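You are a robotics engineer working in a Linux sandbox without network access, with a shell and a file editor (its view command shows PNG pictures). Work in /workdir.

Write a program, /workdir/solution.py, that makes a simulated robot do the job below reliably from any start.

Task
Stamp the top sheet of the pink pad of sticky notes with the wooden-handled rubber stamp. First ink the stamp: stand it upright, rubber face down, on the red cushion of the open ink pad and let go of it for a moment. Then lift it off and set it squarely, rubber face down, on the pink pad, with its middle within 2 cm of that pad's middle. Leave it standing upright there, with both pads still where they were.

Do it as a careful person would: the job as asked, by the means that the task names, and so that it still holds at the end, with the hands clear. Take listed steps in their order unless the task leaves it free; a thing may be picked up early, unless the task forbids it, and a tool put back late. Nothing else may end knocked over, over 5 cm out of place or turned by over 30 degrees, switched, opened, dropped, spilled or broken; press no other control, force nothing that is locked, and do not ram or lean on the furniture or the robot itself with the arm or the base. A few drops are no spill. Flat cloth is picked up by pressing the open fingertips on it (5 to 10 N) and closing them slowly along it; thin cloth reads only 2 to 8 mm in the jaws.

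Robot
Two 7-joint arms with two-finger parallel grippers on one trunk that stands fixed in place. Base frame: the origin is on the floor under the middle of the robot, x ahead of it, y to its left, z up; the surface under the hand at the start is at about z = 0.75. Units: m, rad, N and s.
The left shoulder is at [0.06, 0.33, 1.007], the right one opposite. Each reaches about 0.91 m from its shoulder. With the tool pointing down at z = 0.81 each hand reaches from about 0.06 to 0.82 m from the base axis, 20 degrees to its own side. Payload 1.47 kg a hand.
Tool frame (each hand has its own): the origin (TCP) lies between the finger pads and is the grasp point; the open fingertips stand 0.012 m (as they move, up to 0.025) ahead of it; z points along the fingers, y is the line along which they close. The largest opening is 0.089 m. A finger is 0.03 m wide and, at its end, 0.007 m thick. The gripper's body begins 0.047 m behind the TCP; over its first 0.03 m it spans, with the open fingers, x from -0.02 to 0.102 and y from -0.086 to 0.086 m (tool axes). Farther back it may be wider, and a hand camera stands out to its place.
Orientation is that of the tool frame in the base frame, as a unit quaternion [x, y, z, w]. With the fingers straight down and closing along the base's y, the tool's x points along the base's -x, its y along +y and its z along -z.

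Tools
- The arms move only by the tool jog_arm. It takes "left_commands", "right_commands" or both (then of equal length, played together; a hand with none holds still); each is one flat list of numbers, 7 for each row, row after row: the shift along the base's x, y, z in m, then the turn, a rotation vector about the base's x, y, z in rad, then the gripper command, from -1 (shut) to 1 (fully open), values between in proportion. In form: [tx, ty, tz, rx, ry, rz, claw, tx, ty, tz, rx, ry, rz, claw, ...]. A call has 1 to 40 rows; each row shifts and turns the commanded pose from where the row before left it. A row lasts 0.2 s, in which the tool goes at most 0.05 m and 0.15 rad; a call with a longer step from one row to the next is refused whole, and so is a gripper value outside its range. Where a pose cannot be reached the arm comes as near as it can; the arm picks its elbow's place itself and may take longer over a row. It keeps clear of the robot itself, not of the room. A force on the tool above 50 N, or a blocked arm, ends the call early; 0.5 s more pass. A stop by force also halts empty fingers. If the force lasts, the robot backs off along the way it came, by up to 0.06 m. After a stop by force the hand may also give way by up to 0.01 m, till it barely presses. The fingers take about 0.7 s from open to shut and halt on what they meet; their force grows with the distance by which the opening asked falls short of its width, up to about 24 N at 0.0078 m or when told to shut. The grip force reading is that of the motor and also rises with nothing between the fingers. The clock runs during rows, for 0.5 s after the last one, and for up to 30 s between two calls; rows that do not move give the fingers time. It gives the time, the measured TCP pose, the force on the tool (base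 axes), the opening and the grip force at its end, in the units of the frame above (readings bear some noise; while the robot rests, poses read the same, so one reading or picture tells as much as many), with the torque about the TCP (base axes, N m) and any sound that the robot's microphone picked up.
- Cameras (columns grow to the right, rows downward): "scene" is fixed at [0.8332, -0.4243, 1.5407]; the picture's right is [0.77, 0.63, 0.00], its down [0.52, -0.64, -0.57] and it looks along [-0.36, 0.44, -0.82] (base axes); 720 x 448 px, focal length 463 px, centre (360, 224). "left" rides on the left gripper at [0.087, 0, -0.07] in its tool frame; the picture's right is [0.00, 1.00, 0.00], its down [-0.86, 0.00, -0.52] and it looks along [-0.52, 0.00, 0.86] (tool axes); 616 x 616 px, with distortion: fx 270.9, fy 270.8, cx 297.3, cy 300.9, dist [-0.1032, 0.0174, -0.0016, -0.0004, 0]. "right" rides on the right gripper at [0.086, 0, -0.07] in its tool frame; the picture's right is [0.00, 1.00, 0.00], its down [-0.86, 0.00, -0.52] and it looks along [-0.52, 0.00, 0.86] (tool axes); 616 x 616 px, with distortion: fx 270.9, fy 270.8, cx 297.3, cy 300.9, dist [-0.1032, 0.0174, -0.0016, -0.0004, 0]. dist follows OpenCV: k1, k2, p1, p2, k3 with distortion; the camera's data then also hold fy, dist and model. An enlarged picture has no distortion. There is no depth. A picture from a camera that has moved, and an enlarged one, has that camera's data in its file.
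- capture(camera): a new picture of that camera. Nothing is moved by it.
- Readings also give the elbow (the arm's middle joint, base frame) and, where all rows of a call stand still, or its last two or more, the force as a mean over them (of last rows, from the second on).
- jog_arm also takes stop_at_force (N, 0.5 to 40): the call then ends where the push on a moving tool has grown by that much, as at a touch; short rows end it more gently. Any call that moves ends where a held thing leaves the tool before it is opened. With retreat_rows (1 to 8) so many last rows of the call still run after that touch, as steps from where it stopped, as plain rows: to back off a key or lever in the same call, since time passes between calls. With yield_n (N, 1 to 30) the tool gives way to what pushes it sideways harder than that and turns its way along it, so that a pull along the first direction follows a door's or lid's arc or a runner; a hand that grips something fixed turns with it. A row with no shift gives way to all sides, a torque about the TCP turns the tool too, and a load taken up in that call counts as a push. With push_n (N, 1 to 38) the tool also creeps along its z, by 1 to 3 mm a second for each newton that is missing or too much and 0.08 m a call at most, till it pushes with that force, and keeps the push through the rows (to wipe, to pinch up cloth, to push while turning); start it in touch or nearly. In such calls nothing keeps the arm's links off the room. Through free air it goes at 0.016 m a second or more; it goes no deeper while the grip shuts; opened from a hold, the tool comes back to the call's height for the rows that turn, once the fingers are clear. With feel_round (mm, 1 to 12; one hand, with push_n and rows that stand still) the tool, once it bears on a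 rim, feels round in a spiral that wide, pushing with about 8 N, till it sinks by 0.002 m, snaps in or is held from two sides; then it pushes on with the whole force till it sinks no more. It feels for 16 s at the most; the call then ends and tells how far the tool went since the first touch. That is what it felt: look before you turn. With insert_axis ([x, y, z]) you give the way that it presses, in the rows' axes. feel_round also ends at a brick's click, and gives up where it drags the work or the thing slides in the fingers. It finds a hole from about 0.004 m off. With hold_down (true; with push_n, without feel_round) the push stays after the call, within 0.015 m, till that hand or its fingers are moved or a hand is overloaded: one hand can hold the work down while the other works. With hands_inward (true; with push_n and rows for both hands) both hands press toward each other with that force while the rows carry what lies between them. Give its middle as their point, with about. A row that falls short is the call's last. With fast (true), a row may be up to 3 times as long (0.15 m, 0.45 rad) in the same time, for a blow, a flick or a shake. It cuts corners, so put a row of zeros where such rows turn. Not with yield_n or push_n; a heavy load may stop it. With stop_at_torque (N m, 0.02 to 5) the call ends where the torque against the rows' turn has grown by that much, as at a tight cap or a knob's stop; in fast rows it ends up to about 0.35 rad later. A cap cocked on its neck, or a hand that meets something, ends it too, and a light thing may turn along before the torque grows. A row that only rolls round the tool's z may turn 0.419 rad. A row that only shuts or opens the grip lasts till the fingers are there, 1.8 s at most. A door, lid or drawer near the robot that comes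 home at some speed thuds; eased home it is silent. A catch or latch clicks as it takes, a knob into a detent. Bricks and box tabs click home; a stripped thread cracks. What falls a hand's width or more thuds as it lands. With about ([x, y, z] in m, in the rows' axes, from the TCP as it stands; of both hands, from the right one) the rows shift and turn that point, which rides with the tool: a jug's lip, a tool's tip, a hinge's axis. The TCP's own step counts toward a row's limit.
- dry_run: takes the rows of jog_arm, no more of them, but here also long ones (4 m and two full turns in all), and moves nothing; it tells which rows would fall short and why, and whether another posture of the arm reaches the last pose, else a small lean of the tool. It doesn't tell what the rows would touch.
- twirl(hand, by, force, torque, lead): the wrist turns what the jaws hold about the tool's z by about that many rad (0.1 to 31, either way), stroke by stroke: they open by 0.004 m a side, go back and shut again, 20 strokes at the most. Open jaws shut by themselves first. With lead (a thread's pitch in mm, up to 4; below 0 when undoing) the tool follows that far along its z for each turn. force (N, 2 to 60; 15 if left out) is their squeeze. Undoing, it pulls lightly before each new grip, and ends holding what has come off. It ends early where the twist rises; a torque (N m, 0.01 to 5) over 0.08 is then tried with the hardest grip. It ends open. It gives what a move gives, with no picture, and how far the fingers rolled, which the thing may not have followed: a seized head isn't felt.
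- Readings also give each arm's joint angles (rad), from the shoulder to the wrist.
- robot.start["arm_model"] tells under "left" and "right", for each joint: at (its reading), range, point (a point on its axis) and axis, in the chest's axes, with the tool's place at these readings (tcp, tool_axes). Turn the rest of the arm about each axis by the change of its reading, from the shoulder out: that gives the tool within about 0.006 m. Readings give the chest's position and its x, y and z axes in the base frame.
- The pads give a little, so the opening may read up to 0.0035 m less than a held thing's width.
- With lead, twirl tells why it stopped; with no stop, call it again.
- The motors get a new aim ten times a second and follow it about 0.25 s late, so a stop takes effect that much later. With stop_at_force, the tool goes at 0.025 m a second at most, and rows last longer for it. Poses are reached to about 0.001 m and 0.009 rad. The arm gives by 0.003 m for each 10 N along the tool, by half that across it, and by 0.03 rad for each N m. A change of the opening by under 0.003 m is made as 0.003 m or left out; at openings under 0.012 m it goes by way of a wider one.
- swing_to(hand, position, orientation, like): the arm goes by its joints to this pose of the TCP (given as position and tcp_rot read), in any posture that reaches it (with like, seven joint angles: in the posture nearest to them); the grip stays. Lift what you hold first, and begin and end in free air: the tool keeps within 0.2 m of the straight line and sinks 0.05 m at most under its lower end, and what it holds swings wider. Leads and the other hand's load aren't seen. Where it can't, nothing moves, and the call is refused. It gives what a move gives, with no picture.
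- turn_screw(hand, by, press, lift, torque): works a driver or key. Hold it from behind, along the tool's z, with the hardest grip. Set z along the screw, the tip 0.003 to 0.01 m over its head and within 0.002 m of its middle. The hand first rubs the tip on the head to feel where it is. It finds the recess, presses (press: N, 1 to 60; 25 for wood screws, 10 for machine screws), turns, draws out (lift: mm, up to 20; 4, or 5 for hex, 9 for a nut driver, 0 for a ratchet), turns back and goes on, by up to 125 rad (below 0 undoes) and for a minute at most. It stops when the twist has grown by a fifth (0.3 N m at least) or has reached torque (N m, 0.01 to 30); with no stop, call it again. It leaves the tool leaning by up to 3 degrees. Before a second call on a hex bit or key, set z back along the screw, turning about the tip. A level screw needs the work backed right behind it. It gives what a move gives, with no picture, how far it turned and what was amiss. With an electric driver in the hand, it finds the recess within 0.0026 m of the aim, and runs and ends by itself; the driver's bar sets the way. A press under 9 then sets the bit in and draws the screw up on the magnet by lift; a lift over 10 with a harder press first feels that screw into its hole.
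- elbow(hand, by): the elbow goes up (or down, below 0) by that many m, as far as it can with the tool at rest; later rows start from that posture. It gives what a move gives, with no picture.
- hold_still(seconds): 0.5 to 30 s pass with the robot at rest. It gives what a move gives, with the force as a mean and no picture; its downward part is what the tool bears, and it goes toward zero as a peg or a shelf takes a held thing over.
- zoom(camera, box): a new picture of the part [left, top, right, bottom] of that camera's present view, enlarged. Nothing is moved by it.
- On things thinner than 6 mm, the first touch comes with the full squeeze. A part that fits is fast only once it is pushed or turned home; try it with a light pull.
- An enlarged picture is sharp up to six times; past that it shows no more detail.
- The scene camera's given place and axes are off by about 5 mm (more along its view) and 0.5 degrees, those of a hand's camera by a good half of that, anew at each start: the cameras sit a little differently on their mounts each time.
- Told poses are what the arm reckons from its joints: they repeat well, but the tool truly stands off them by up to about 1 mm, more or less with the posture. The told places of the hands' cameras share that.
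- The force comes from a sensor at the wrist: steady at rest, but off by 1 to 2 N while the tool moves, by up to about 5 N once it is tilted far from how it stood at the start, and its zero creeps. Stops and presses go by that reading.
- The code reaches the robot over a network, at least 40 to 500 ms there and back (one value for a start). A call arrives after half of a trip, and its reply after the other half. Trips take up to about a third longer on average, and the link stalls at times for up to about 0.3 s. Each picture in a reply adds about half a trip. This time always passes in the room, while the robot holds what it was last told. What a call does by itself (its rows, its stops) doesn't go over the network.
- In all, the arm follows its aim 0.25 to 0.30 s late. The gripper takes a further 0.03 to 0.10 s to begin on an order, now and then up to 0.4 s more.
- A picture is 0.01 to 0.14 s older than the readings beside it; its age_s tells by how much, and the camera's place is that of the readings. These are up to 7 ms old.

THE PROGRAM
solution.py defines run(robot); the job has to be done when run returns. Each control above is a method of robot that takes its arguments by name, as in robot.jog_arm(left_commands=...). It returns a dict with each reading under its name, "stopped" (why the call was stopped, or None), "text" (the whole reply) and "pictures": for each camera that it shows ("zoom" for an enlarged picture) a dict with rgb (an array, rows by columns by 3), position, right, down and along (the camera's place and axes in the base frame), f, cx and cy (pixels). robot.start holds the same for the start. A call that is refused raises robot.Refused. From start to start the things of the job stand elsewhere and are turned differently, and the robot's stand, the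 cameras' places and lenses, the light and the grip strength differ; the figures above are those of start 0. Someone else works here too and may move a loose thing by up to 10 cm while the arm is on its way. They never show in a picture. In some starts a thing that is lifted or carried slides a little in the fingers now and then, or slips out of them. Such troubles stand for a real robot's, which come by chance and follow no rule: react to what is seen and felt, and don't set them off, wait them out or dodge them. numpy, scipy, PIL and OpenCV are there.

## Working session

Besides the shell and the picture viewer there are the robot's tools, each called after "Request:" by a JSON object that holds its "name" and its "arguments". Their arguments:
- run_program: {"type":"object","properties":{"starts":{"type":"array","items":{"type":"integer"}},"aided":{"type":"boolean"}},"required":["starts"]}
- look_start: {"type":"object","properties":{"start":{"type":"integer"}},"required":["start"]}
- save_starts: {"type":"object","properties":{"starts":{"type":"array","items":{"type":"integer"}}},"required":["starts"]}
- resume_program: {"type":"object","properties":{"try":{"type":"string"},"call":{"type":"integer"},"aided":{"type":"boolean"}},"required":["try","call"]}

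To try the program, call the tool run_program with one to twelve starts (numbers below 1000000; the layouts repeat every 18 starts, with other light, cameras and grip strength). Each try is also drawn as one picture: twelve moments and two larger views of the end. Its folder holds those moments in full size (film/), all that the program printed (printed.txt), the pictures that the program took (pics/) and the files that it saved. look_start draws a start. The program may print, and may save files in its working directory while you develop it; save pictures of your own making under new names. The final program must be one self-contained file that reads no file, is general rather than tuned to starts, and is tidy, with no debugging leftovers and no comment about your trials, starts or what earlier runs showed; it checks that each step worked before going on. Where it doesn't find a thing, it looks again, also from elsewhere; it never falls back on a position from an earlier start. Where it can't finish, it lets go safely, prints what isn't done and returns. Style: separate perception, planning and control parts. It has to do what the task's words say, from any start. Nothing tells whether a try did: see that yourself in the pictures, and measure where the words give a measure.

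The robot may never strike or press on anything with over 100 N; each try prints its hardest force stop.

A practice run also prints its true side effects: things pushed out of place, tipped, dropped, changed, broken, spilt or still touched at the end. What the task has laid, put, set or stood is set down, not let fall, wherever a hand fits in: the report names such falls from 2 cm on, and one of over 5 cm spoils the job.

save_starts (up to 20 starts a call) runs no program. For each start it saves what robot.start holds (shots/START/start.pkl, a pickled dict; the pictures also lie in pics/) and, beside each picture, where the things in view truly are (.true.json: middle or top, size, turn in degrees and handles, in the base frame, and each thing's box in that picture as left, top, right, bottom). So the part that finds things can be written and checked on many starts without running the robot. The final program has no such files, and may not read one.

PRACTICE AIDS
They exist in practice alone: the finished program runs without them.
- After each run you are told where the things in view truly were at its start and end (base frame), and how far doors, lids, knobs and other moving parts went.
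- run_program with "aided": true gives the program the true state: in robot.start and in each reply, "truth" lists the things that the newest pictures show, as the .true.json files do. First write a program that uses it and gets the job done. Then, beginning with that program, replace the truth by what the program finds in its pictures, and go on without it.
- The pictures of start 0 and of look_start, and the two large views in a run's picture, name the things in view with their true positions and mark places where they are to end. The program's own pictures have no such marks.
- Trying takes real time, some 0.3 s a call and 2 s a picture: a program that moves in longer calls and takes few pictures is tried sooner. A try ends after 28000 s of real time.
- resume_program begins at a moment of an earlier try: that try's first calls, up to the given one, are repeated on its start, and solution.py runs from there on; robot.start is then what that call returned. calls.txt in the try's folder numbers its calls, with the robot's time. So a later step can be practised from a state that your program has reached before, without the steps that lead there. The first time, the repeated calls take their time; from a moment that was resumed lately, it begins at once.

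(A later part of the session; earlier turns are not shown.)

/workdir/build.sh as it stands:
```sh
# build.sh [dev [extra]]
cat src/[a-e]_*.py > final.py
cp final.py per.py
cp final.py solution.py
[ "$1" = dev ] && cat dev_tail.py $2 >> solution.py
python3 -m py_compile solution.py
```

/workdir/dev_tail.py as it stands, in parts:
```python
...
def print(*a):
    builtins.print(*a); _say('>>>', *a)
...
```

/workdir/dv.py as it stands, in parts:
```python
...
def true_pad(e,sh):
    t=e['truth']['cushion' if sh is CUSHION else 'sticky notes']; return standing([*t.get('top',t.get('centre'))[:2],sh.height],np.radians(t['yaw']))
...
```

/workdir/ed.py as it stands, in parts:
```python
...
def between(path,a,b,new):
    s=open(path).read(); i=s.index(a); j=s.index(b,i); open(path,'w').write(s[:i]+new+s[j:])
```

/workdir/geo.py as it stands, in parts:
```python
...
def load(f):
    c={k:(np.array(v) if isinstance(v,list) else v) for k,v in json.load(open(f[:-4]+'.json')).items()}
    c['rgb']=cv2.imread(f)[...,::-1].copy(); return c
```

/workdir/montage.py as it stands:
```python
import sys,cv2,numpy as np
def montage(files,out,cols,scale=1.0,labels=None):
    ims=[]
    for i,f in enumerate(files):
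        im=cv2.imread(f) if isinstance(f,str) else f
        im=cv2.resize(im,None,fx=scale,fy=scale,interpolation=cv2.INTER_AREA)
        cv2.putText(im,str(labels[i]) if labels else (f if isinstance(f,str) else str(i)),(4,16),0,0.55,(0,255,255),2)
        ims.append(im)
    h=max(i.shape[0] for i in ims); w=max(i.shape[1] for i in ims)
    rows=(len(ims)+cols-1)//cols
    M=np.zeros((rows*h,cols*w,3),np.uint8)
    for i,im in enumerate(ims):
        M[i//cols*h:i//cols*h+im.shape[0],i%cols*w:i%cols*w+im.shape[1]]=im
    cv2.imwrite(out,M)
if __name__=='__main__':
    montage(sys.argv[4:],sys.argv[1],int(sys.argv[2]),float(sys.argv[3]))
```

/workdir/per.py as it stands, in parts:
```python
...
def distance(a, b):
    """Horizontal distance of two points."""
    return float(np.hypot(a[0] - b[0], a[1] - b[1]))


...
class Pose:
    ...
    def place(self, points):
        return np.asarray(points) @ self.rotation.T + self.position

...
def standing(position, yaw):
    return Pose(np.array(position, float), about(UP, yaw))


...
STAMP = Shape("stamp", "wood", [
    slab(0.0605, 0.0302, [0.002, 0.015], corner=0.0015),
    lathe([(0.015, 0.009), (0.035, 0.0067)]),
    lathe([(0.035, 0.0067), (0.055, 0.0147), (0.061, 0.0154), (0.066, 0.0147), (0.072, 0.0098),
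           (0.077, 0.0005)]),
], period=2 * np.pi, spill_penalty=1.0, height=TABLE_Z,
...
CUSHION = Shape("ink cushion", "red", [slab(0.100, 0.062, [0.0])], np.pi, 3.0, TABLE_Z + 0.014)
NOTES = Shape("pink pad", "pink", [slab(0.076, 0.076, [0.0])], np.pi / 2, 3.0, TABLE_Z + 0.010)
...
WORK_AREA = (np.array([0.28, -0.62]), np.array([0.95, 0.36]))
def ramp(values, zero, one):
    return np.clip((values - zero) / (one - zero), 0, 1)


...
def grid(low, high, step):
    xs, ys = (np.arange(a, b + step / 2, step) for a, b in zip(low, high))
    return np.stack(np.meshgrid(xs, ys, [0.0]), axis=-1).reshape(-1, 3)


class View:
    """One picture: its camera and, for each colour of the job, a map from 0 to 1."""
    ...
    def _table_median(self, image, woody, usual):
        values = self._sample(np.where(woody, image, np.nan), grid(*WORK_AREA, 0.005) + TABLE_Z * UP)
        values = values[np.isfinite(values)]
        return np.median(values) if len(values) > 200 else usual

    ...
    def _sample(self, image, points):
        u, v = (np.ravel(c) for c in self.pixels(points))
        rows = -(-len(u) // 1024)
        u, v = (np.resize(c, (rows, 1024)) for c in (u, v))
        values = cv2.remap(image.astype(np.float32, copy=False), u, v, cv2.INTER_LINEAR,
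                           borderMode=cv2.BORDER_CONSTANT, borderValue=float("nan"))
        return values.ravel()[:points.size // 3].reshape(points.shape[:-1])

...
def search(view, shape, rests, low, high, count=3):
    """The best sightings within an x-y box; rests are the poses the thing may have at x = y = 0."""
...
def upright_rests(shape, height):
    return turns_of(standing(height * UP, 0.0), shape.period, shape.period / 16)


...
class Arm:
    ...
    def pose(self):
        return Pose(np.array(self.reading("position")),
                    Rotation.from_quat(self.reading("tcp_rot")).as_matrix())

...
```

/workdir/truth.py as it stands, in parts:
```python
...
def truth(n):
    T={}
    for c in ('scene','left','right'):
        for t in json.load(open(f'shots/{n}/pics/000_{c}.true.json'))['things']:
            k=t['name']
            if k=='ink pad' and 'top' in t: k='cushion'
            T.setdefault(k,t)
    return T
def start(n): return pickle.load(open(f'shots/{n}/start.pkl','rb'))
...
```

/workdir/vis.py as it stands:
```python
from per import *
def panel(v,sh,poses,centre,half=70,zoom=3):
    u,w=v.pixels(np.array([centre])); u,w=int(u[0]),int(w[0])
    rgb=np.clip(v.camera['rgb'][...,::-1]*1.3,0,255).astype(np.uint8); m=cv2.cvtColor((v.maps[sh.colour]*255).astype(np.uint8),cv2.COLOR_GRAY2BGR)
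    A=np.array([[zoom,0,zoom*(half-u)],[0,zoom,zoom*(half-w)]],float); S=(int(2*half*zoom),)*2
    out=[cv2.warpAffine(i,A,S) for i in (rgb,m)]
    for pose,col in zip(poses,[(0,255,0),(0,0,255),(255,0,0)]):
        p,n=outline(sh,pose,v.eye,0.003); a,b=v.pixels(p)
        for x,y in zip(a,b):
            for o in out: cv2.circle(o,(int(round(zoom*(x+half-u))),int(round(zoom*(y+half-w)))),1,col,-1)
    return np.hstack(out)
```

```bash
cd /workdir && cat dv.py ed.py lg.sh summ.py t8.py; ls runs | tail -40
```

```text
from vis import *; import pickle,glob
from montage import montage
def entries(run): return pickle.load(open(f'runs/{run}/log.pkl','rb'))
def view_of(e):
    v=View(e['cam'])
    if e['mount']: v.eye+=e['tool'][1]@np.median(e['mount'],axis=0)
    return v
def true_pad(e,sh):
    t=e['truth']['cushion' if sh is CUSHION else 'sticky notes']; return standing([*t.get('top',t.get('centre'))[:2],sh.height],np.radians(t['yaw']))
def true_stamp(e):
    t=e['truth']['rubber stamp']; c=np.array(t['centre']); 
    return standing(c-[0,0,.039],np.radians(t['yaw']))
def sub(path,pairs):
    s=open(path).read()
    for a,b in pairs:
        assert s.count(a)==1,(path,a,s.count(a))
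        s=s.replace(a,b)
    open(path,'w').write(s)
def between(path,a,b,new):
    s=open(path).read(); i=s.index(a); j=s.index(b,i); open(path,'w').write(s[:i]+new+s[j:])
# lg.sh run from to : compact log
sed -e "s/'TRUE stamp', /T/; s/<stand_stamp_on//; s/, /,/g; s/ j \[[^]]*\]//; s/every row is in reach/ok/; s/stopped in row//" runs/$1/log.txt | grep -v "est prior" | sed -n "$2,$3p" | cut -c1-175
import sys,glob,re,ast,numpy as np
for pat in sys.argv[1:]:
  for d in sorted(glob.glob(f'runs/{pat}'),key=lambda d:(d[:8],int(d.split('start')[1]))):
    L=open(d+'/log.txt').read().split('\n'); T=[(l.split()[0],l.split()[3],ast.literal_eval(l[l.index("('TRUE"):])) for l in L if "('TRUE" in l]
    notes=[]
    for (n0,w0,a),(n1,w1,b) in zip(T,T[1:]):
        for i,k in ((6,'cush'),(9,'notes')):
            m=np.hypot(*np.subtract(a[i],b[i]))
            if m>.003: notes.append(f'{k} moved {m:.3f}@{n1}')
        if w0.startswith('hover_over_stamp') and np.hypot(*np.subtract(a[1],b[1])[:2])>.004: notes.append(f'stamp moved@{n1}')
    f=[l for l in L if 'est locate3 stamp' in l][:1]; h=[l for l in L if 'est locate1 stamp' in l][:1]
    big=[l.split('est ')[1][:12]+l[l.index('ERR'):] for l in L if 'ERR' in l and 'locate3' not in l and np.abs(ast.literal_eval(re.search(r'ERR (\[.*?\])',l).group(1))).max()>6]
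    ink=[b for n,w,b in T if w.startswith('check_standing')]
    off=['%d/%d°'%(1000*np.hypot(*np.subtract(b[1][:2],b[6] if b[1][2]>.801 else b[9])),abs((b[2]-(b[7] if b[1][2]>.801 else b[10])+45)%90-45)) for b in ink]
    tilts=[b[3] for n,w,b in T if w.startswith('check_hold')]
    print(d[5:],'set',off,'held tilt',max(tilts or [0]),notes,[l[18:60] for l in L if l.startswith('>>> Try')],[l for l in L if 'Not done' in l or 'REFUSED' in l or 'fall short' in l][:2],'BIG',big[:3] if big else '')
from dv import *; import sys,collections,data
rng=np.random.default_rng(0); R=collections.defaultdict(list); bad=[]
def all_entries():
    for pat in sys.argv[1:]:
        for f in sorted(glob.glob(f'runs/{pat}/log.pkl')):
            for i,e in enumerate(pickle.load(open(f,'rb'))):
                e['name']=f.split('/')[1]+':%s'%e.get('n',i); e.setdefault('mount',None); yield e
for e in all_entries():
    if e['cam'].get('dist') is None or not e['truth'] or not e['tool']: continue
    for sh in PADS:
        p=true_pad(e,sh)
        if distance(p.position,e['tool'][0])>.04: continue
        v=view_of(e)
        for k in range(2):
            s=locate([v],sh,[upright_rests(sh,sh.height)],around(p.position+rng.normal(0,.01,3),.13))
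            row=[s.score,1000*distance(s.pose.position,p.position),abs(np.degrees(wrap(s.pose.yaw-p.yaw,sh.period)))] if s else [0,99,99]
            R[sh.colour].append(row)
            if row[1]>7 or row[0]<.4: bad.append((e['name'],row,v,sh,s,p))
for k,r in R.items(): r=np.array(r); print(k,len(r),'min',r.min(0).round(2),'med',np.median(r,0).round(2),'p95',np.percentile(r,95,axis=0).round(2),'max',r.max(0).round(2))
for b in bad: print(b[0],np.round(b[1],2))
if bad: montage([panel(b[2],b[3],[b[5]]+([b[4].pose] if b[4] else []),b[5].position,130,1.2) for b in bad[:8]],'pics/m.png',2,1)
003_start3
004_start1
004_start10
004_start11
004_start12
004_start13
004_start2
004_start4
004_start5
004_start6
004_start7
004_start8
004_start9
005_start11
005_start16
005_start6
006_start12
006_start15
006_start17
006_start18
006_start19
006_start20
006_start21
006_start22
006_start23
006_start24
006_start25
006_start26
007_start15
007_start17
007_start22
007_start25
007_start27
007_start28
007_start29
007_start30
007_start31
007_start32
007_start33
007_start34
```

```bash
cd /workdir && cat vis.py; ls shots | wc -l; cat > t12.py <<'E'
from dv import *; import collections
def feats(cam):
    v=View(cam); rgb=cv2.GaussianBlur(cam['rgb'].astype(np.float32),(0,0),.9); r,g,b=rgb[...,0],rgb[...,1],rgb[...,2]
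    hue=np.degrees(np.arctan2(np.sqrt(3)*(g-b),2*r-g-b)); sat=(r-rgb.min(2))/(r+1); rr=np.log((r+2)/(g+2)); br=np.log((b+2)/(g+2))
    woody=(hue>25)&(hue<48)&(sat>.28); th=v._table_median(hue,woody,38.); tr=v._table_median(rr,woody,.22); tb=v._table_median(br,woody,-.4)
    return v,dict(redder=th-hue,sat=sat,rr=rr-tr,br=br-tb,r=r,g=g,b=b),(th,tr,tb)
for f in sorted(glob.glob('runs/00[5-9]*/log.pkl')):
    E=pickle.load(open(f,'rb'))
    for e in E:
        if not e['tool'] or not e['truth']: continue
        p=true_pad(e,NOTES)
        if distance(p.position,e['tool'][0])>.04: continue
        v,F,T=feats(e['cam']); pts=p.place(grid(np.array([-.03,-.03]),np.array([.03,.03]),.004))
        S={k:v._sample(x,pts) for k,x in F.items()}; m=S['r']>=np.nanpercentile(S['r'],60)
        print(f[5:-8],e.get('n'),e['camera'],' '.join('%s %.2f'%(k,np.nanmedian(s[m])) for k,s in S.items()),np.round(T,2)); break
E
python3 t12.py
```

```text
from per import *
def panel(v,sh,poses,centre,half=70,zoom=3):
    u,w=v.pixels(np.array([centre])); u,w=int(u[0]),int(w[0])
    rgb=np.clip(v.camera['rgb'][...,::-1]*1.3,0,255).astype(np.uint8); m=cv2.cvtColor((v.maps[sh.colour]*255).astype(np.uint8),cv2.COLOR_GRAY2BGR)
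    A=np.array([[zoom,0,zoom*(half-u)],[0,zoom,zoom*(half-w)]],float); S=(int(2*half*zoom),)*2
    out=[cv2.warpAffine(i,A,S) for i in (rgb,m)]
    for pose,col in zip(poses,[(0,255,0),(0,0,255),(255,0,0)]):
        p,n=outline(sh,pose,v.eye,0.003); a,b=v.pixels(p)
        for x,y in zip(a,b):
            for o in out: cv2.circle(o,(int(round(zoom*(x+half-u))),int(round(zoom*(y+half-w)))),1,col,-1)
    return np.hstack(out)
18
005_start11 38 right redder 41.64 sat 0.30 rr 0.06 br 0.60 r 157.41 g 109.38 b 117.25 [33.28  0.29 -0.54]
005_start16 44 right redder 68.91 sat 0.24 rr 0.03 br 0.74 r 169.95 g 128.26 b 149.66 [38.01  0.24 -0.59]
005_start6 37 right redder 57.27 sat 0.28 rr 0.09 br 0.62 r 116.87 g 83.68 b 95.38 [35.97  0.23 -0.49]
006_start12 37 right redder 59.94 sat 0.25 rr 0.08 br 0.56 r 136.71 g 104.55 b 115.19 [37.21  0.21 -0.44]
006_start15 37 right redder 63.46 sat 0.24 rr 0.08 br 0.68 r 131.13 g 99.17 b 111.52 [40.76  0.2  -0.57]
006_start17 37 right redder 64.22 sat 0.24 rr 0.10 br 0.54 r 124.19 g 94.59 b 105.51 [40.49  0.16 -0.43]
006_start18 37 right redder 57.13 sat 0.28 rr 0.07 br 0.61 r 122.15 g 91.71 b 101.58 [33.8   0.25 -0.46]
006_start19 55 right redder 66.20 sat 0.24 rr 0.08 br 0.56 r 118.28 g 90.65 b 103.58 [38.12  0.19 -0.43]
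006_start20 37 right redder 61.89 sat 0.26 rr 0.10 br 0.58 r 150.65 g 110.93 b 127.17 [37.29  0.2  -0.44]
006_start21 37 right redder 65.84 sat 0.25 rr 0.07 br 0.60 r 170.85 g 129.59 b 149.05 [37.27  0.21 -0.46]
006_start22 66 right redder 69.31 sat 0.27 rr 0.07 br 0.73 r 118.17 g 86.56 b 102.23 [38.03  0.23 -0.56]
006_start23 55 right redder 46.27 sat 0.30 rr 0.09 br 0.64 r 123.51 g 85.30 b 92.58 [34.73  0.27 -0.55]
006_start24 37 right redder 62.85 sat 0.25 rr 0.09 br 0.61 r 119.58 g 89.56 b 101.52 [39.11  0.19 -0.49]
006_start25 40 right redder 60.83 sat 0.26 rr 0.08 br 0.55 r 169.00 g 124.48 b 143.56 [35.13  0.22 -0.41]
006_start26 37 right redder 44.77 sat 0.28 rr 0.08 br 0.57 r 154.55 g 110.01 b 117.86 [35.56  0.25 -0.5 ]
007_start15 34 right redder 63.43 sat 0.24 rr 0.08 br 0.68 r 146.30 g 110.88 b 124.78 [40.81  0.19 -0.56]
007_start17 35 right redder 65.41 sat 0.23 rr 0.10 br 0.57 r 126.92 g 96.83 b 109.38 [40.91  0.16 -0.45]
007_start22 68 right redder 69.21 sat 0.26 rr 0.12 br 0.54 r 152.22 g 112.33 b 134.40 [36.07  0.18 -0.36]
007_start25 39 right redder 59.54 sat 0.27 rr 0.07 br 0.60 r 153.47 g 114.26 b 128.98 [35.53  0.24 -0.47]
007_start27 64 right redder 69.34 sat 0.23 rr 0.05 br 0.65 r 181.28 g 140.15 b 160.05 [39.84  0.2  -0.52]
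007_start28 34 right redder 59.25 sat 0.25 rr 0.07 br 0.61 r 119.91 g 90.88 b 99.63 [37.28  0.22 -0.49]
007_start29 34 right redder 71.18 sat 0.21 rr 0.07 br 0.58 r 160.38 g 125.95 b 142.92 [40.84  0.16 -0.45]
007_start30 34 right redder 109.73 sat 0.16 rr 0.05 br 0.60 r 149.99 g 132.16 b 154.80 [44.41  0.12 -0.41]
007_start31 34 right redder 44.06 sat 0.28 rr 0.08 br 0.61 r 138.59 g 99.92 b 104.88 [37.51  0.24 -0.57]
007_start32 34 right redder 70.38 sat 0.24 rr 0.02 br 0.77 r 178.06 g 135.10 b 157.06 [39.88  0.24 -0.63]
007_start33 34 right redder 48.93 sat 0.29 rr 0.07 br 0.67 r 179.14 g 127.34 b 139.83 [35.49  0.27 -0.57]
007_start34 40 right redder 52.48 sat 0.27 rr 0.04 br 0.77 r 163.35 g 118.93 b 131.13 [37.11  0.27 -0.67]
```

Request:
{"name": "save_starts", "arguments": {"starts": [100,101,102,103,104,105,106,107,108,109,110,111,112,113,114,115,116,117,118,119]}}

```text
shots/100: start.pkl, pics/000_scene.true.json, pics/000_right.true.json, pics/000_left.true.json
shots/101: start.pkl, pics/000_scene.true.json, pics/000_right.true.json, pics/000_left.true.json
shots/102: start.pkl, pics/000_scene.true.json, pics/000_right.true.json, pics/000_left.true.json
shots/103: start.pkl, pics/000_scene.true.json, pics/000_right.true.json, pics/000_left.true.json
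shots/104: start.pkl, pics/000_scene.true.json, pics/000_right.true.json, pics/000_left.true.json
shots/105: start.pkl, pics/000_scene.true.json, pics/000_right.true.json, pics/000_left.true.json
shots/106: start.pkl, pics/000_scene.true.json, pics/000_right.true.json, pics/000_left.true.json
shots/107: start.pkl, pics/000_scene.true.json, pics/000_right.true.json, pics/000_left.true.json
shots/108: start.pkl, pics/000_scene.true.json, pics/000_right.true.json, pics/000_left.true.json
shots/109: start.pkl, pics/000_scene.true.json, pics/000_right.true.json, pics/000_left.true.json
shots/110: start.pkl, pics/000_scene.true.json, pics/000_right.true.json, pics/000_left.true.json
shots/111: start.pkl, pics/000_scene.true.json, pics/000_right.true.json, pics/000_left.true.json
shots/112: start.pkl, pics/000_scene.true.json, pics/000_right.true.json, pics/000_left.true.json
shots/113: start.pkl, pics/000_scene.true.json, pics/000_right.true.json, pics/000_left.true.json
shots/114: start.pkl, pics/000_scene.true.json, pics/000_right.true.json, pics/000_left.true.json
shots/115: start.pkl, pics/000_scene.true.json, pics/000_right.true.json, pics/000_left.true.json
shots/116: start.pkl, pics/000_scene.true.json, pics/000_right.true.json, pics/000_left.true.json
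shots/117: start.pkl, pics/000_scene.true.json, pics/000_right.true.json, pics/000_left.true.json
shots/118: start.pkl, pics/000_scene.true.json, pics/000_right.true.json, pics/000_left.true.json
shots/119: start.pkl, pics/000_scene.true.json, pics/000_right.true.json, pics/000_left.true.json
```

Request:
{"name": "save_starts", "arguments": {"starts": [120,121,122,123,124,125,126,127,128,129,130,131,132,133,134,135,136,137,138,139]}}

```text
shots/120: start.pkl, pics/000_scene.true.json, pics/000_right.true.json, pics/000_left.true.json
shots/121: start.pkl, pics/000_scene.true.json, pics/000_right.true.json, pics/000_left.true.json
shots/122: start.pkl, pics/000_scene.true.json, pics/000_right.true.json, pics/000_left.true.json
shots/123: start.pkl, pics/000_scene.true.json, pics/000_right.true.json, pics/000_left.true.json
shots/124: start.pkl, pics/000_scene.true.json, pics/000_right.true.json, pics/000_left.true.json
shots/125: start.pkl, pics/000_scene.true.json, pics/000_right.true.json, pics/000_left.true.json
shots/126: start.pkl, pics/000_scene.true.json, pics/000_right.true.json, pics/000_left.true.json
shots/127: start.pkl, pics/000_scene.true.json, pics/000_right.true.json, pics/000_left.true.json
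shots/128: start.pkl, pics/000_scene.true.json, pics/000_right.true.json, pics/000_left.true.json
shots/129: start.pkl, pics/000_scene.true.json, pics/000_right.true.json, pics/000_left.true.json
shots/130: start.pkl, pics/000_scene.true.json, pics/000_right.true.json, pics/000_left.true.json
shots/131: start.pkl, pics/000_scene.true.json, pics/000_right.true.json, pics/000_left.true.json
shots/132: start.pkl, pics/000_scene.true.json, pics/000_right.true.json, pics/000_left.true.json
shots/133: start.pkl, pics/000_scene.true.json, pics/000_right.true.json, pics/000_left.true.json
shots/134: start.pkl, pics/000_scene.true.json, pics/000_right.true.json, pics/000_left.true.json
shots/135: start.pkl, pics/000_scene.true.json, pics/000_right.true.json, pics/000_left.true.json
shots/136: start.pkl, pics/000_scene.true.json, pics/000_right.true.json, pics/000_left.true.json
shots/137: start.pkl, pics/000_scene.true.json, pics/000_right.true.json, pics/000_left.true.json
shots/138: start.pkl, pics/000_scene.true.json, pics/000_right.true.json, pics/000_left.true.json
shots/139: start.pkl, pics/000_scene.true.json, pics/000_right.true.json, pics/000_left.true.json
```

```bash
cd /workdir && cat data.py truth.py t_start.py; ls shots/0 shots/0/pics
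```

```text
import pickle,glob,numpy as np
from scipy.spatial.transform import Rotation as Rot
def logs(pat='runs/00[34]_*/log.pkl'):
    for f in sorted(glob.glob(pat)):
        for i,e in enumerate(pickle.load(open(f,'rb'))):
            e['name']=f.split('/')[1]+':%d:'%i+e['tag']; yield e
def stamp_pose(t):
    c=np.array(t['centre']); return c-[0,0,.039],Rot.from_euler('z',t['yaw'],degrees=True).as_matrix()
import json,pickle,numpy as np
def truth(n):
    T={}
    for c in ('scene','left','right'):
        for t in json.load(open(f'shots/{n}/pics/000_{c}.true.json'))['things']:
            k=t['name']
            if k=='ink pad' and 'top' in t: k='cushion'
            T.setdefault(k,t)
    return T
def start(n): return pickle.load(open(f'shots/{n}/start.pkl','rb'))
if __name__=='__main__':
  for n in range(18):
    T=truth(n); s=start(n)
    st=T['rubber stamp'];c=T['cushion'];p=T['sticky notes']
    print(n,'stamp',st['centre'],st['size'],st['yaw'],st['handles'][0][2],'| cush',c['top'],c['size'],c['yaw'],'| notes',p['centre'],p['size'],p['yaw'])
    print('     L',s['left_position'],s['left_tcp_rot'],'R',s['right_position'],s['right_tcp_rot'],'chest',s['chest position'],'cam',s['pictures']['scene']['position'],s['pictures']['scene']['f'], [k for k in T if k not in('rubber stamp','cushion','sticky notes','ink pad','marker pen','order card')])
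import sys,time,numpy as np
from per import *
from truth import *
for n in map(int,sys.argv[1:]):
    T=truth(n); s=start(n); t0=time.time(); line=f'{n:3d} '
    for c in ('scene','left','right'):
        v=View(s['pictures'][c]); line+=' |'+c[0]
        for sh,z,t,key in ((STAMP,TABLE_Z,T['rubber stamp'],'centre'),(CUSHION,.764,T['cushion'],'top'),(NOTES,.76,T['sticky notes'],'centre')):
            S=search(v,sh,upright_rests(sh,z),*WORK_AREA)
            good=[x for x in S if distance(x.pose.position,t[key])<.025]; bad=[x for x in S if x not in good] if 0 else [x for x in S if distance(x.pose.position,t[key])>=.025]
            line+=' '+sh.colour[0]+':'
            line+=('%.2f/%.2f,%2.0fmm,%3.0f'%(good[0].score,good[0].support,1000*distance(good[0].pose.position,t[key]),np.degrees(wrap(good[0].pose.yaw-np.radians(t['yaw']),min(sh.period,np.pi)))) if good else '-')
            if bad: line+='(%.2f/%.2f)'%(bad[0].score,bad[0].support)
    print(line,'%.0fs'%(time.time()-t0),flush=True)
shots/0:
pics
start.pkl

shots/0/pics:
000_left.json
000_left.png
000_left.true.json
000_right.json
000_right.png
000_right.true.json
000_scene.json
000_scene.png
000_scene.true.json
```

```bash
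cd /workdir && nproc && cat > t13.py <<'E'
from dv import *; from truth import *; import os
exec(open('t12.py').read().split('for f in')[0])
R={}
for n in sorted(map(int,os.listdir('shots'))):
    T=truth(n); s=start(n)
    for c in ('scene','left','right'):
        v,F,tb=feats(s['pictures'][c])
        for sh,t in ((NOTES,T['sticky notes']),(CUSHION,T['cushion'])):
            p=standing([*t.get('top',t.get('centre'))[:2],sh.height],np.radians(t['yaw']))
            pts=p.place(grid(np.array([-.02,-.02]),np.array([.02,.02]),.004))
            S={k:v._sample(x,pts) for k,x in F.items()}
            if np.isnan(S['r']).any(): continue
            m=S['r']>=np.nanpercentile(S['r'],50)
            row=[np.median(S[k][m]) for k in ('redder','sat','rr','br','r')]
            if row[0]>15 and row[4]>45: R.setdefault((sh.colour,c=='scene'),[]).append(row+list(tb)+[n])
np.set_printoptions(suppress=True,linewidth=150,precision=2)
for k,r in R.items():
    r=np.array(r); print(k,len(r)); print(np.percentile(r,[0,3,50,97,100],axis=0))
E
python3 t13.py
```

```text
2
('pink', True) 58
[[ 42.02   0.1   -0.13   0.55 156.17  33.3    0.14  -0.77   0.  ]
 [ 47.55   0.19   0.02   0.57 158.96  34.12   0.18  -0.68   1.71]
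 [ 60.32   0.24   0.04   0.67 189.82  38.12   0.23  -0.55 110.5 ]
 [ 90.76   0.29   0.06   0.77 237.31  41.9    0.29  -0.45 137.29]
 [101.25   0.29   0.07   0.79 254.71  42.68   0.31  -0.42 139.  ]]
('red', True) 58
[[ 31.94   0.52   0.35   0.37  93.39  33.3    0.14  -0.77   0.  ]
 [ 32.56   0.53   0.52   0.42  98.8   34.12   0.18  -0.68   1.71]
 [ 36.95   0.65   0.75   0.52 120.04  38.12   0.23  -0.55 110.5 ]
 [ 42.2    0.71   0.92   0.63 155.51  41.9    0.29  -0.45 137.29]
 [ 43.99   0.71   0.98   0.64 206.24  42.68   0.31  -0.42 139.  ]]
('pink', False) 94
[[ 27.61   0.18   0.02   0.54 128.06  30.45   0.14  -0.65   0.  ]
 [ 43.     0.2    0.03   0.57 151.97  34.36   0.17  -0.61   1.  ]
 [ 61.17   0.24   0.05   0.64 188.12  38.04   0.22  -0.53 109.5 ]
 [ 80.96   0.28   0.07   0.68 242.8   42.56   0.3   -0.43 138.  ]
 [ 88.24   0.37   0.07   0.7  250.84  43.16   0.38  -0.38 139.  ]]
('red', False) 101
[[ 26.42   0.45   0.33   0.39  56.82  30.45   0.14  -0.65   0.  ]
 [ 31.22   0.47   0.41   0.41  97.34  34.21   0.16  -0.6    1.  ]
 [ 37.04   0.64   0.75   0.48 120.87  38.08   0.21  -0.52 110.  ]
 [ 42.18   0.73   0.95   0.54 159.83  42.68   0.3   -0.43 137.  ]
 [ 44.93   0.78   0.98   0.55 166.5   43.16   0.38  -0.38 139.  ]]
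```

```bash
cd /workdir && cat >> t13.py <<'E'
r=np.array(R[('pink',True)]); print(r[np.argsort(r[:,2])[:4]]); print(r[np.argsort(-r[:,0])[:4]])
r=np.array(R[('pink',False)]); print(r[np.argsort(r[:,0])[:3]])
E
python3 t13.py | tail -11; cat montage.py
```

```text
[[ 92.72   0.1   -0.13   0.57 254.71  35.6    0.24  -0.47 109.  ]
 [ 67.61   0.22   0.01   0.77 204.62  40.91   0.24  -0.64 125.  ]
 [ 42.02   0.26   0.02   0.79 173.48  38.77   0.29  -0.77 134.  ]
 [ 66.44   0.23   0.02   0.71 222.89  38.39   0.24  -0.58   0.  ]]
[[101.25   0.18   0.05   0.61 187.58  42.23   0.14  -0.42 139.  ]
 [ 92.72   0.1   -0.13   0.57 254.71  35.6    0.24  -0.47 109.  ]
 [ 89.96   0.2    0.05   0.7  156.17  42.68   0.18  -0.53 115.  ]
 [ 87.54   0.22   0.02   0.74 207.3   39.41   0.22  -0.55 100.  ]]
[[ 27.61   0.37   0.05   0.62 226.73  30.45   0.38  -0.65 103.  ]
 [ 39.91   0.29   0.04   0.68 184.68  35.04   0.3   -0.64 103.  ]
 [ 42.28   0.29   0.04   0.67 201.02  34.1    0.3   -0.61  11.  ]]
import sys,cv2,numpy as np
def montage(files,out,cols,scale=1.0,labels=None):
    ims=[]
    for i,f in enumerate(files):
        im=cv2.imread(f) if isinstance(f,str) else f
        im=cv2.resize(im,None,fx=scale,fy=scale,interpolation=cv2.INTER_AREA)
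        cv2.putText(im,str(labels[i]) if labels else (f if isinstance(f,str) else str(i)),(4,16),0,0.55,(0,255,255),2)
        ims.append(im)
    h=max(i.shape[0] for i in ims); w=max(i.shape[1] for i in ims)
    rows=(len(ims)+cols-1)//cols
    M=np.zeros((rows*h,cols*w,3),np.uint8)
    for i,im in enumerate(ims):
        M[i//cols*h:i//cols*h+im.shape[0],i%cols*w:i%cols*w+im.shape[1]]=im
    cv2.imwrite(out,M)
if __name__=='__main__':
    montage(sys.argv[4:],sys.argv[1],int(sys.argv[2]),float(sys.argv[3]))
```

```bash
cd /workdir && python3 -c "
from montage import *
montage(['shots/109/pics/000_scene.png','shots/139/pics/000_scene.png','shots/103/pics/000_right.png','shots/103/pics/000_left.png'],'pics/m.png',2,0.85)"
```

```text
(no output)
```

View /workdir/pics/m.png

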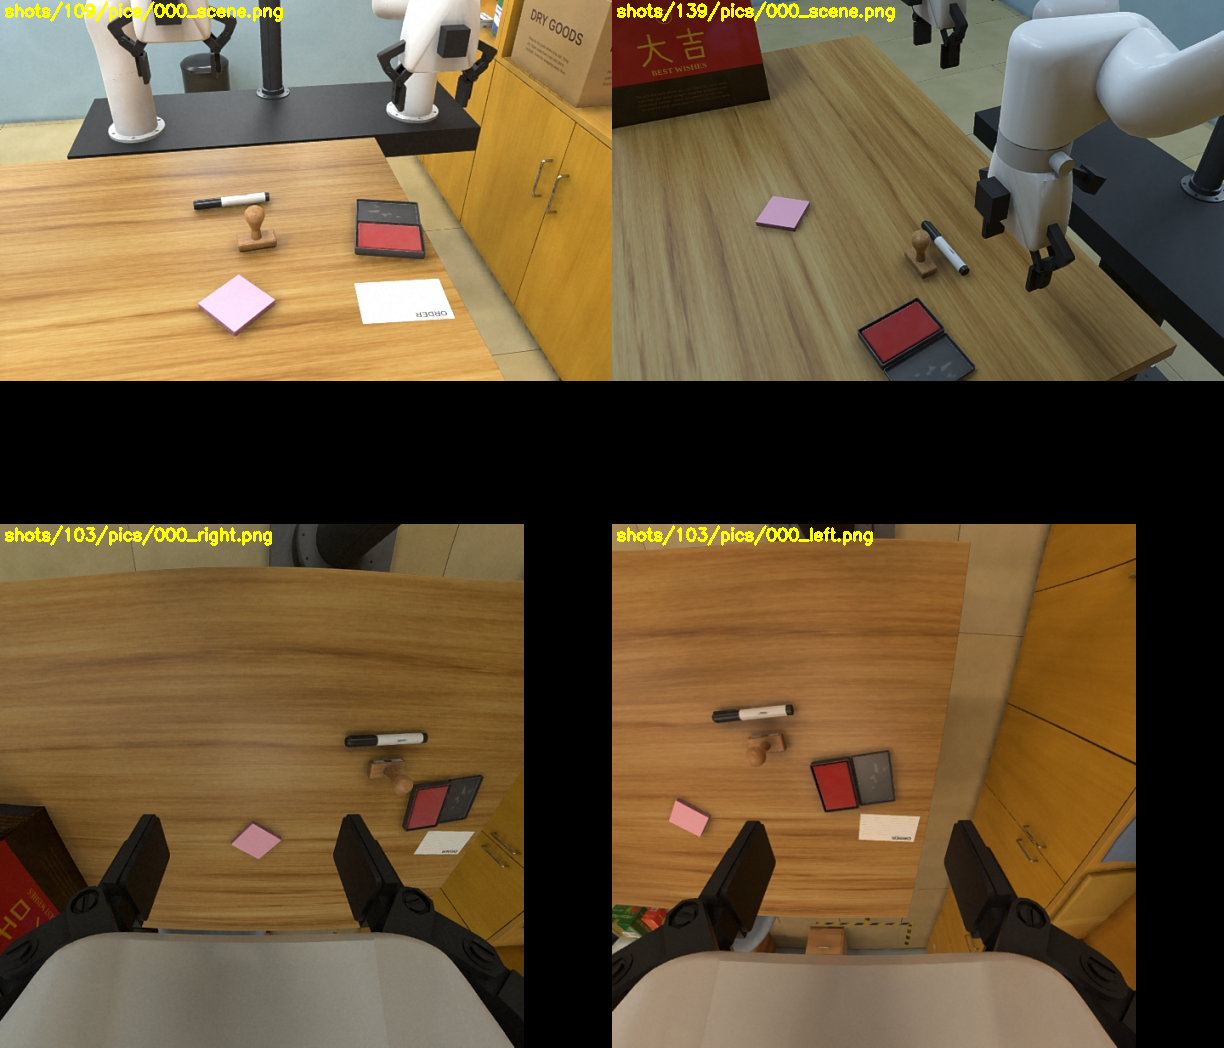

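```bash
cd /workdir && cat > t14.py <<'E'
import sys,os,numpy as np
from per import *
from truth import *
from multiprocessing import Pool
def one(n):
    cv2.setNumThreads(1)
    T=truth(n); s=start(n); out=[]
    for c in ('scene','left','right'):
        v=View(s['pictures'][c])
        for sh,t,key in ((STAMP,T['rubber stamp'],'centre'),(CUSHION,T['cushion'],'top'),(NOTES,T['sticky notes'],'centre')):
            if sh.colour not in sys.argv[1]: continue
            S=search(v,sh,upright_rests(sh,sh.height),*WORK_AREA)
            good=[x.score for x in S if distance(x.pose.position,t[key])<.025]; bad=[x.score for x in S if distance(x.pose.position,t[key])>=.025]
            out.append((sh.colour,c,n,max(good+[0]),max(bad+[0])))
    return out
with Pool(2) as p: R=sum(p.map(one,sorted(map(int,os.listdir('shots')))),[])
for col in sys.argv[1].split(','):
    for cams in (('scene',),('left','right')):
        r=np.array([x[2:] for x in R if x[0]==col and x[1] in cams])
        print(col,cams[0],'found',(r[:,1]>.3).sum(),'of',len(r),'true pct',np.percentile(r[:,1],[0,10,25,50]).round(2),'false',[(int(a),round(b,2)) for a,_,b in r[np.argsort(-r[:,2])[:3]]])
    best={}
    for x in R:
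        if x[0]==col: best[x[2]]=max(best.get(x[2],0),x[3])
    print('  worst starts',sorted(((round(v,2),k) for k,v in best.items()))[:5])
E
sh build.sh dev; python3 t14.py red,pink; python3 t8.py '00[5-7]_*'
python3 - <<'E'
from ed import *
between('src/b_percept.py','        saturation = (r - rgb','        # Hue is the same','''        saturation = (r - rgb.min(axis=2)) / (r + 1)
        # Colours are taken relative to the table's, which cancels the camera's colour cast.
        woody = (hue > 25) & (hue < 50) & (saturation > 0.28)
        redder = self._table_median(hue, woody, 38.0) - hue
        red_ratio, blue_ratio = (np.log((channel + 2) / (g + 2)) for channel in (r, b))
        red_ratio -= self._table_median(red_ratio, woody, 0.22)
        blue_ratio -= self._table_median(blue_ratio, woody, -0.53)
        lit, overexposed = ramp(r, 20, 40), ramp(r, 245, 254)
        red = ramp(red_ratio, 0.18, 0.3) * ramp(blue_ratio, 0.18, 0.3) * lit
        pink = (ramp(red_ratio + 0.1 * overexposed, -0.11, -0.04) * ramp(red_ratio, 0.28, 0.18)
                * ramp(blue_ratio, 0.3, 0.42) * ramp(blue_ratio, 1.15, 1.0) * ramp(r, 45, 65))
''')
E
sh build.sh dev; python3 t14.py red,pink; python3 t8.py '00[5-7]_*'
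```

```text
red scene found 58 of 58 true pct [0.74 0.94 0.96 0.97] false [(0, np.float64(0.0)), (1, np.float64(0.0)), (2, np.float64(0.0))]
red left found 105 of 116 true pct [0.   0.38 0.77 0.93] false [(113, np.float64(0.42)), (118, np.float64(0.36)), (131, np.float64(0.34))]
  worst starts [(0.92, 4), (0.92, 115), (0.94, 17), (0.94, 118), (0.94, 128)]
pink scene found 56 of 58 true pct [0.27 0.97 0.99 0.99] false [(139, np.float64(0.17)), (109, np.float64(0.12)), (2, np.float64(0.0))]
pink left found 98 of 116 true pct [0.   0.   0.65 0.96] false [(8, np.float64(0.6)), (122, np.float64(0.37)), (108, np.float64(0.36))]
  worst starts [(0.97, 104), (0.97, 123), (0.97, 139), (0.98, 2), (0.98, 13)]
red 336 min [0.34 0.15 0.  ] med [0.73 1.52 0.4 ] p95 [0.82 3.07 0.75] max [ 0.87 25.61 89.66]
pink 534 min [0.   0.15 0.01] med [0.68 1.55 0.54] p95 [ 0.83 99.   99.  ] max [ 1. 99. 99.]
006_start22:71 [ 0 99 99]
006_start22:71 [ 0 99 99]
006_start22:74 [ 0 99 99]
006_start22:74 [ 0 99 99]
006_start22:76 [0.34 1.75 0.61]
006_start22:76 [0.34 1.75 0.62]
006_start22:80 [ 0 99 99]
006_start22:80 [ 0 99 99]
006_start22:83 [ 0 99 99]
006_start22:83 [ 0 99 99]
006_start22:85 [0.32 1.59 0.2 ]
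006_start22:85 [0.32 1.6  0.23]
006_start22:89 [ 0 99 99]
006_start22:89 [ 0 99 99]
006_start22:92 [ 0 99 99]
006_start22:92 [ 0 99 99]
006_start22:94 [0.33 2.07 1.03]
006_start22:94 [0.33 2.07 1.01]
006_start22:98 [ 0 99 99]
006_start22:98 [ 0 99 99]
006_start22:101 [ 0 99 99]
006_start22:101 [ 0 99 99]
006_start22:103 [0.32 2.42 1.3 ]
006_start22:103 [0.32 2.42 1.3 ]
006_start22:107 [ 0 99 99]
006_start22:107 [ 0 99 99]
006_start22:110 [ 0 99 99]
006_start22:110 [ 0 99 99]
006_start22:112 [0.33 2.25 1.91]
006_start22:112 [0.33 2.27 1.93]
006_start22:116 [ 0 99 99]
006_start22:116 [ 0 99 99]
006_start22:119 [ 0 99 99]
006_start22:119 [ 0 99 99]
006_start22:145 [0.32 1.77 0.79]
006_start22:145 [0.32 1.78 0.78]
006_start22:149 [ 0 99 99]
006_start22:149 [ 0 99 99]
006_start22:152 [ 0 99 99]
006_start22:152 [ 0 99 99]
006_start22:154 [0.32 1.97 0.61]
006_start22:154 [0.32 1.97 0.61]
006_start22:158 [ 0 99 99]
006_start22:158 [ 0 99 99]
006_start22:161 [ 0 99 99]
006_start22:161 [ 0 99 99]
006_start22:163 [0.32 1.11 0.51]
006_start22:163 [0.32 1.1  0.49]
006_start22:167 [ 0 99 99]
006_start22:167 [ 0 99 99]
006_start22:170 [ 0 99 99]
006_start22:170 [ 0 99 99]
006_start22:172 [0.32 0.71 0.28]
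006_start22:172 [0.32 0.71 0.27]
006_start22:176 [ 0 99 99]
006_start22:176 [ 0 99 99]
006_start22:179 [ 0 99 99]
006_start22:179 [ 0 99 99]
006_start22:181 [0.31 0.85 0.4 ]
006_start22:181 [0.31 0.86 0.41]
006_start22:185 [ 0 99 99]
006_start22:185 [ 0 99 99]
006_start22:188 [ 0 99 99]
006_start22:188 [ 0 99 99]
006_start22:190 [0.32 1.36 0.62]
006_start22:190 [0.32 1.36 0.62]
006_start22:194 [ 0 99 99]
006_start22:194 [ 0 99 99]
006_start22:197 [ 0 99 99]
006_start22:197 [ 0 99 99]
006_start22:221 [0.38 1.55 1.05]
006_start22:221 [0.38 1.55 1.04]
006_start22:225 [ 0 99 99]
006_start22:225 [ 0 99 99]
006_start22:228 [ 0 99 99]
006_start22:228 [ 0 99 99]
006_start22:230 [0.35 1.53 0.17]
006_start22:230 [0.35 1.54 0.17]
006_start22:234 [ 0 99 99]
006_start22:234 [ 0 99 99]
006_start22:237 [ 0 99 99]
006_start22:237 [ 0 99 99]
006_start22:239 [0.35 1.34 0.3 ]
006_start22:239 [0.35 1.34 0.31]
006_start22:243 [ 0 99 99]
006_start22:243 [ 0 99 99]
006_start22:246 [ 0 99 99]
006_start22:246 [ 0 99 99]
006_start22:248 [0.36 0.95 0.18]
006_start22:248 [0.36 0.95 0.18]
006_start22:252 [ 0 99 99]
006_start22:252 [ 0 99 99]
006_start22:255 [ 0 99 99]
006_start22:255 [ 0 99 99]
006_start22:257 [0.37 0.67 0.3 ]
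006_start22:257 [0.37 0.67 0.3 ]
006_start22:261 [ 0 99 99]
006_start22:261 [ 0 99 99]
006_start22:264 [ 0 99 99]
006_start22:264 [ 0 99 99]
006_start22:266 [0.37 1.55 0.35]
006_start22:266 [0.37 1.55 0.36]
006_start22:270 [ 0 99 99]
006_start22:270 [ 0 99 99]
006_start22:273 [ 0 99 99]
006_start22:273 [ 0 99 99]
006_start22:298 [0.3  1.74 0.09]
006_start22:298 [0.3  1.74 0.09]
006_start25:20 [ 0.34 25.61 89.66]
007_start30:34 [ 0 99 99]
007_start30:34 [ 0 99 99]
007_start30:37 [ 0 99 99]
007_start30:37 [ 0 99 99]
007_start30:41 [ 0 99 99]
007_start30:41 [ 0 99 99]
007_start30:44 [ 0 99 99]
007_start30:44 [ 0 99 99]
007_start30:48 [ 0 99 99]
007_start30:48 [ 0 99 99]
007_start30:51 [ 0 99 99]
007_start30:51 [ 0 99 99]
007_start30:55 [ 0 99 99]
007_start30:55 [ 0 99 99]
007_start30:59 [ 0 99 99]
007_start30:59 [ 0 99 99]
007_start30:62 [ 0 99 99]
007_start30:62 [ 0 99 99]
007_start30:66 [ 0 99 99]
007_start30:66 [ 0 99 99]
007_start30:69 [ 0 99 99]
007_start30:69 [ 0 99 99]
007_start30:73 [ 0 99 99]
007_start30:73 [ 0 99 99]
007_start30:76 [ 0 99 99]
007_start30:76 [ 0 99 99]
007_start30:80 [ 0 99 99]
007_start30:80 [ 0 99 99]
007_start30:84 [ 0 99 99]
007_start30:84 [ 0 99 99]
007_start30:87 [ 0 99 99]
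007_start30:87 [ 0 99 99]
007_start30:91 [ 0 99 99]
007_start30:91 [ 0 99 99]
007_start30:94 [ 0 99 99]
007_start30:94 [ 0 99 99]
007_start30:98 [ 0 99 99]
007_start30:98 [ 0 99 99]
007_start30:101 [ 0 99 99]
007_start30:101 [ 0 99 99]
007_start30:105 [ 0 99 99]
007_start30:105 [ 0 99 99]
007_start30:109 [ 0 99 99]
007_start30:109 [ 0 99 99]
007_start30:112 [ 0 99 99]
007_start30:112 [ 0 99 99]
007_start30:116 [ 0 99 99]
007_start30:116 [ 0 99 99]
007_start30:119 [ 0 99 99]
007_start30:119 [ 0 99 99]
007_start30:123 [ 0 99 99]
007_start30:123 [ 0 99 99]
007_start30:126 [ 0 99 99]
007_start30:126 [ 0 99 99]
007_start30:130 [ 0 99 99]
007_start30:130 [ 0 99 99]
007_start30:134 [ 0 99 99]
007_start30:134 [ 0 99 99]
007_start30:137 [ 0 99 99]
007_start30:137 [ 0 99 99]
007_start30:141 [ 0 99 99]
007_start30:141 [ 0 99 99]
007_start30:144 [ 0 99 99]
007_start30:144 [ 0 99 99]
007_start30:148 [ 0 99 99]
007_start30:148 [ 0 99 99]
007_start30:151 [ 0 99 99]
007_start30:151 [ 0 99 99]
007_start30:155 [ 0 99 99]
007_start30:155 [ 0 99 99]
007_start30:159 [ 0 99 99]
007_start30:159 [ 0 99 99]
007_start30:162 [ 0 99 99]
007_start30:162 [ 0 99 99]
007_start30:166 [ 0 99 99]
007_start30:166 [ 0 99 99]
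007_start30:169 [ 0 99 99]
007_start30:169 [ 0 99 99]
red scene found 58 of 58 true pct [0.74 0.94 0.96 0.97] false [(0, np.float64(0.0)), (1, np.float64(0.0)), (2, np.float64(0.0))]
red left found 105 of 116 true pct [0.   0.38 0.79 0.93] false [(113, np.float64(0.42)), (118, np.float64(0.36)), (131, np.float64(0.34))]
  worst starts [(0.92, 4), (0.92, 115), (0.94, 17), (0.94, 118), (0.94, 128)]
pink scene found 58 of 58 true pct [0.84 0.98 0.99 0.99] false [(0, np.float64(0.0)), (1, np.float64(0.0)), (2, np.float64(0.0))]
pink left found 99 of 116 true pct [0.   0.   0.67 0.96] false [(8, np.float64(0.6)), (122, np.float64(0.38)), (108, np.float64(0.36))]
  worst starts [(0.98, 104), (0.98, 109), (0.98, 123), (0.98, 134), (0.98, 139)]
red 336 min [0.55 0.15 0.  ] med [0.72 1.52 0.4 ] p95 [0.82 3.08 0.75] max [0.85 4.81 0.91]
pink 534 min [0.   0.12 0.  ] med [0.68 1.27 0.48] p95 [ 0.84 99.   99.  ] max [ 1. 99. 99.]
006_start22:71 [ 0 99 99]
006_start22:71 [ 0 99 99]
006_start22:74 [ 0 99 99]
006_start22:74 [ 0 99 99]
006_start22:76 [0.33 1.66 0.69]
006_start22:76 [0.33 1.66 0.69]
006_start22:80 [ 0 99 99]
006_start22:80 [ 0 99 99]
006_start22:83 [ 0 99 99]
006_start22:83 [ 0 99 99]
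006_start22:85 [0.31 1.35 0.1 ]
006_start22:85 [0.31 1.36 0.13]
006_start22:89 [ 0 99 99]
006_start22:89 [ 0 99 99]
006_start22:92 [ 0 99 99]
006_start22:92 [ 0 99 99]
006_start22:94 [0.32 2.02 1.11]
006_start22:94 [0.32 2.03 1.13]
006_start22:98 [ 0 99 99]
006_start22:98 [ 0 99 99]
006_start22:101 [ 0 99 99]
006_start22:101 [ 0 99 99]
006_start22:103 [0.32 2.66 1.25]
006_start22:103 [0.32 2.66 1.25]
006_start22:107 [ 0 99 99]
006_start22:107 [ 0 99 99]
006_start22:110 [ 0 99 99]
006_start22:110 [ 0 99 99]
006_start22:112 [0.33 2.56 1.92]
006_start22:112 [0.33 2.56 1.92]
006_start22:116 [ 0 99 99]
006_start22:116 [ 0 99 99]
006_start22:119 [ 0 99 99]
006_start22:119 [ 0 99 99]
006_start22:145 [0.32 1.76 0.49]
006_start22:145 [0.32 1.76 0.53]
006_start22:149 [ 0 99 99]
006_start22:149 [ 0 99 99]
006_start22:152 [ 0 99 99]
006_start22:152 [ 0 99 99]
006_start22:154 [0.31 1.99 0.23]
006_start22:154 [0.31 2.   0.27]
006_start22:158 [0.3  1.38 0.66]
006_start22:158 [0.3  1.38 0.66]
006_start22:161 [0.3  1.42 0.7 ]
006_start22:161 [0.3  1.42 0.69]
006_start22:163 [0.31 1.08 0.26]
006_start22:163 [0.31 1.09 0.29]
006_start22:167 [ 0 99 99]
006_start22:167 [ 0 99 99]
006_start22:170 [ 0 99 99]
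006_start22:170 [ 0 99 99]
006_start22:172 [0.32 0.78 0.2 ]
006_start22:172 [0.32 0.78 0.2 ]
006_start22:176 [ 0 99 99]
006_start22:176 [ 0 99 99]
006_start22:179 [ 0 99 99]
006_start22:179 [ 0 99 99]
006_start22:181 [0.32 0.87 0.45]
006_start22:181 [0.32 0.87 0.45]
006_start22:185 [ 0 99 99]
006_start22:185 [ 0 99 99]
006_start22:188 [ 0 99 99]
006_start22:188 [ 0 99 99]
006_start22:190 [0.31 1.29 0.34]
006_start22:190 [0.31 1.29 0.34]
006_start22:194 [0.31 1.72 0.91]
006_start22:194 [0.31 1.72 0.89]
006_start22:197 [0.31 1.64 0.89]
006_start22:197 [0.31 1.65 0.9 ]
006_start22:221 [0.38 1.69 1.56]
006_start22:221 [0.38 1.69 1.55]
006_start22:225 [ 0 99 99]
006_start22:225 [ 0 99 99]
006_start22:228 [ 0 99 99]
006_start22:228 [ 0 99 99]
006_start22:230 [0.34 1.55 0.3 ]
006_start22:230 [0.34 1.55 0.31]
006_start22:234 [0.31 1.49 0.19]
006_start22:234 [ 0 99 99]
006_start22:237 [0.31 1.59 0.04]
006_start22:237 [0.31 1.59 0.03]
006_start22:239 [0.34 1.41 0.69]
006_start22:239 [0.34 1.41 0.69]
006_start22:243 [ 0 99 99]
006_start22:243 [ 0 99 99]
006_start22:246 [ 0 99 99]
006_start22:246 [ 0 99 99]
006_start22:248 [0.36 1.   0.59]
006_start22:248 [0.36 1.01 0.59]
006_start22:252 [ 0 99 99]
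006_start22:252 [ 0 99 99]
006_start22:255 [ 0 99 99]
006_start22:255 [ 0 99 99]
006_start22:257 [0.36 0.72 0.64]
006_start22:257 [0.36 0.72 0.64]
006_start22:261 [ 0 99 99]
006_start22:261 [ 0 99 99]
006_start22:264 [0.3  1.84 0.05]
006_start22:264 [0.3  1.84 0.05]
006_start22:266 [0.37 1.58 0.61]
006_start22:266 [0.37 1.58 0.63]
006_start22:270 [0.3  1.65 0.02]
006_start22:270 [0.3  1.65 0.03]
006_start22:273 [0.3  1.6  0.05]
006_start22:273 [0.3  1.61 0.04]
006_start22:298 [0.32 1.79 0.69]
006_start22:298 [0.32 1.79 0.69]
```

```bash
cd /workdir && sed -i 's/^for b in bad: print(b\[0\],np.round(b\[1\],2))/print(collections.Counter(b[0].split(":")[0] for b in bad)); bad=bad[::max(1,len(bad)\/\/4)][:4]/' t8.py && python3 t8.py '006_start22'
```

```text
red 12 min [0.66 0.38 0.07] med [0.77 0.96 0.24] p95 [0.83 1.54 0.66] max [0.83 1.54 0.74]
pink 112 min [0.   0.72 0.02] med [0.3  2.66 1.93] p95 [ 0.37 99.   99.  ] max [ 0.42 99.   99.  ]
Counter({'006_start22': 108})
```

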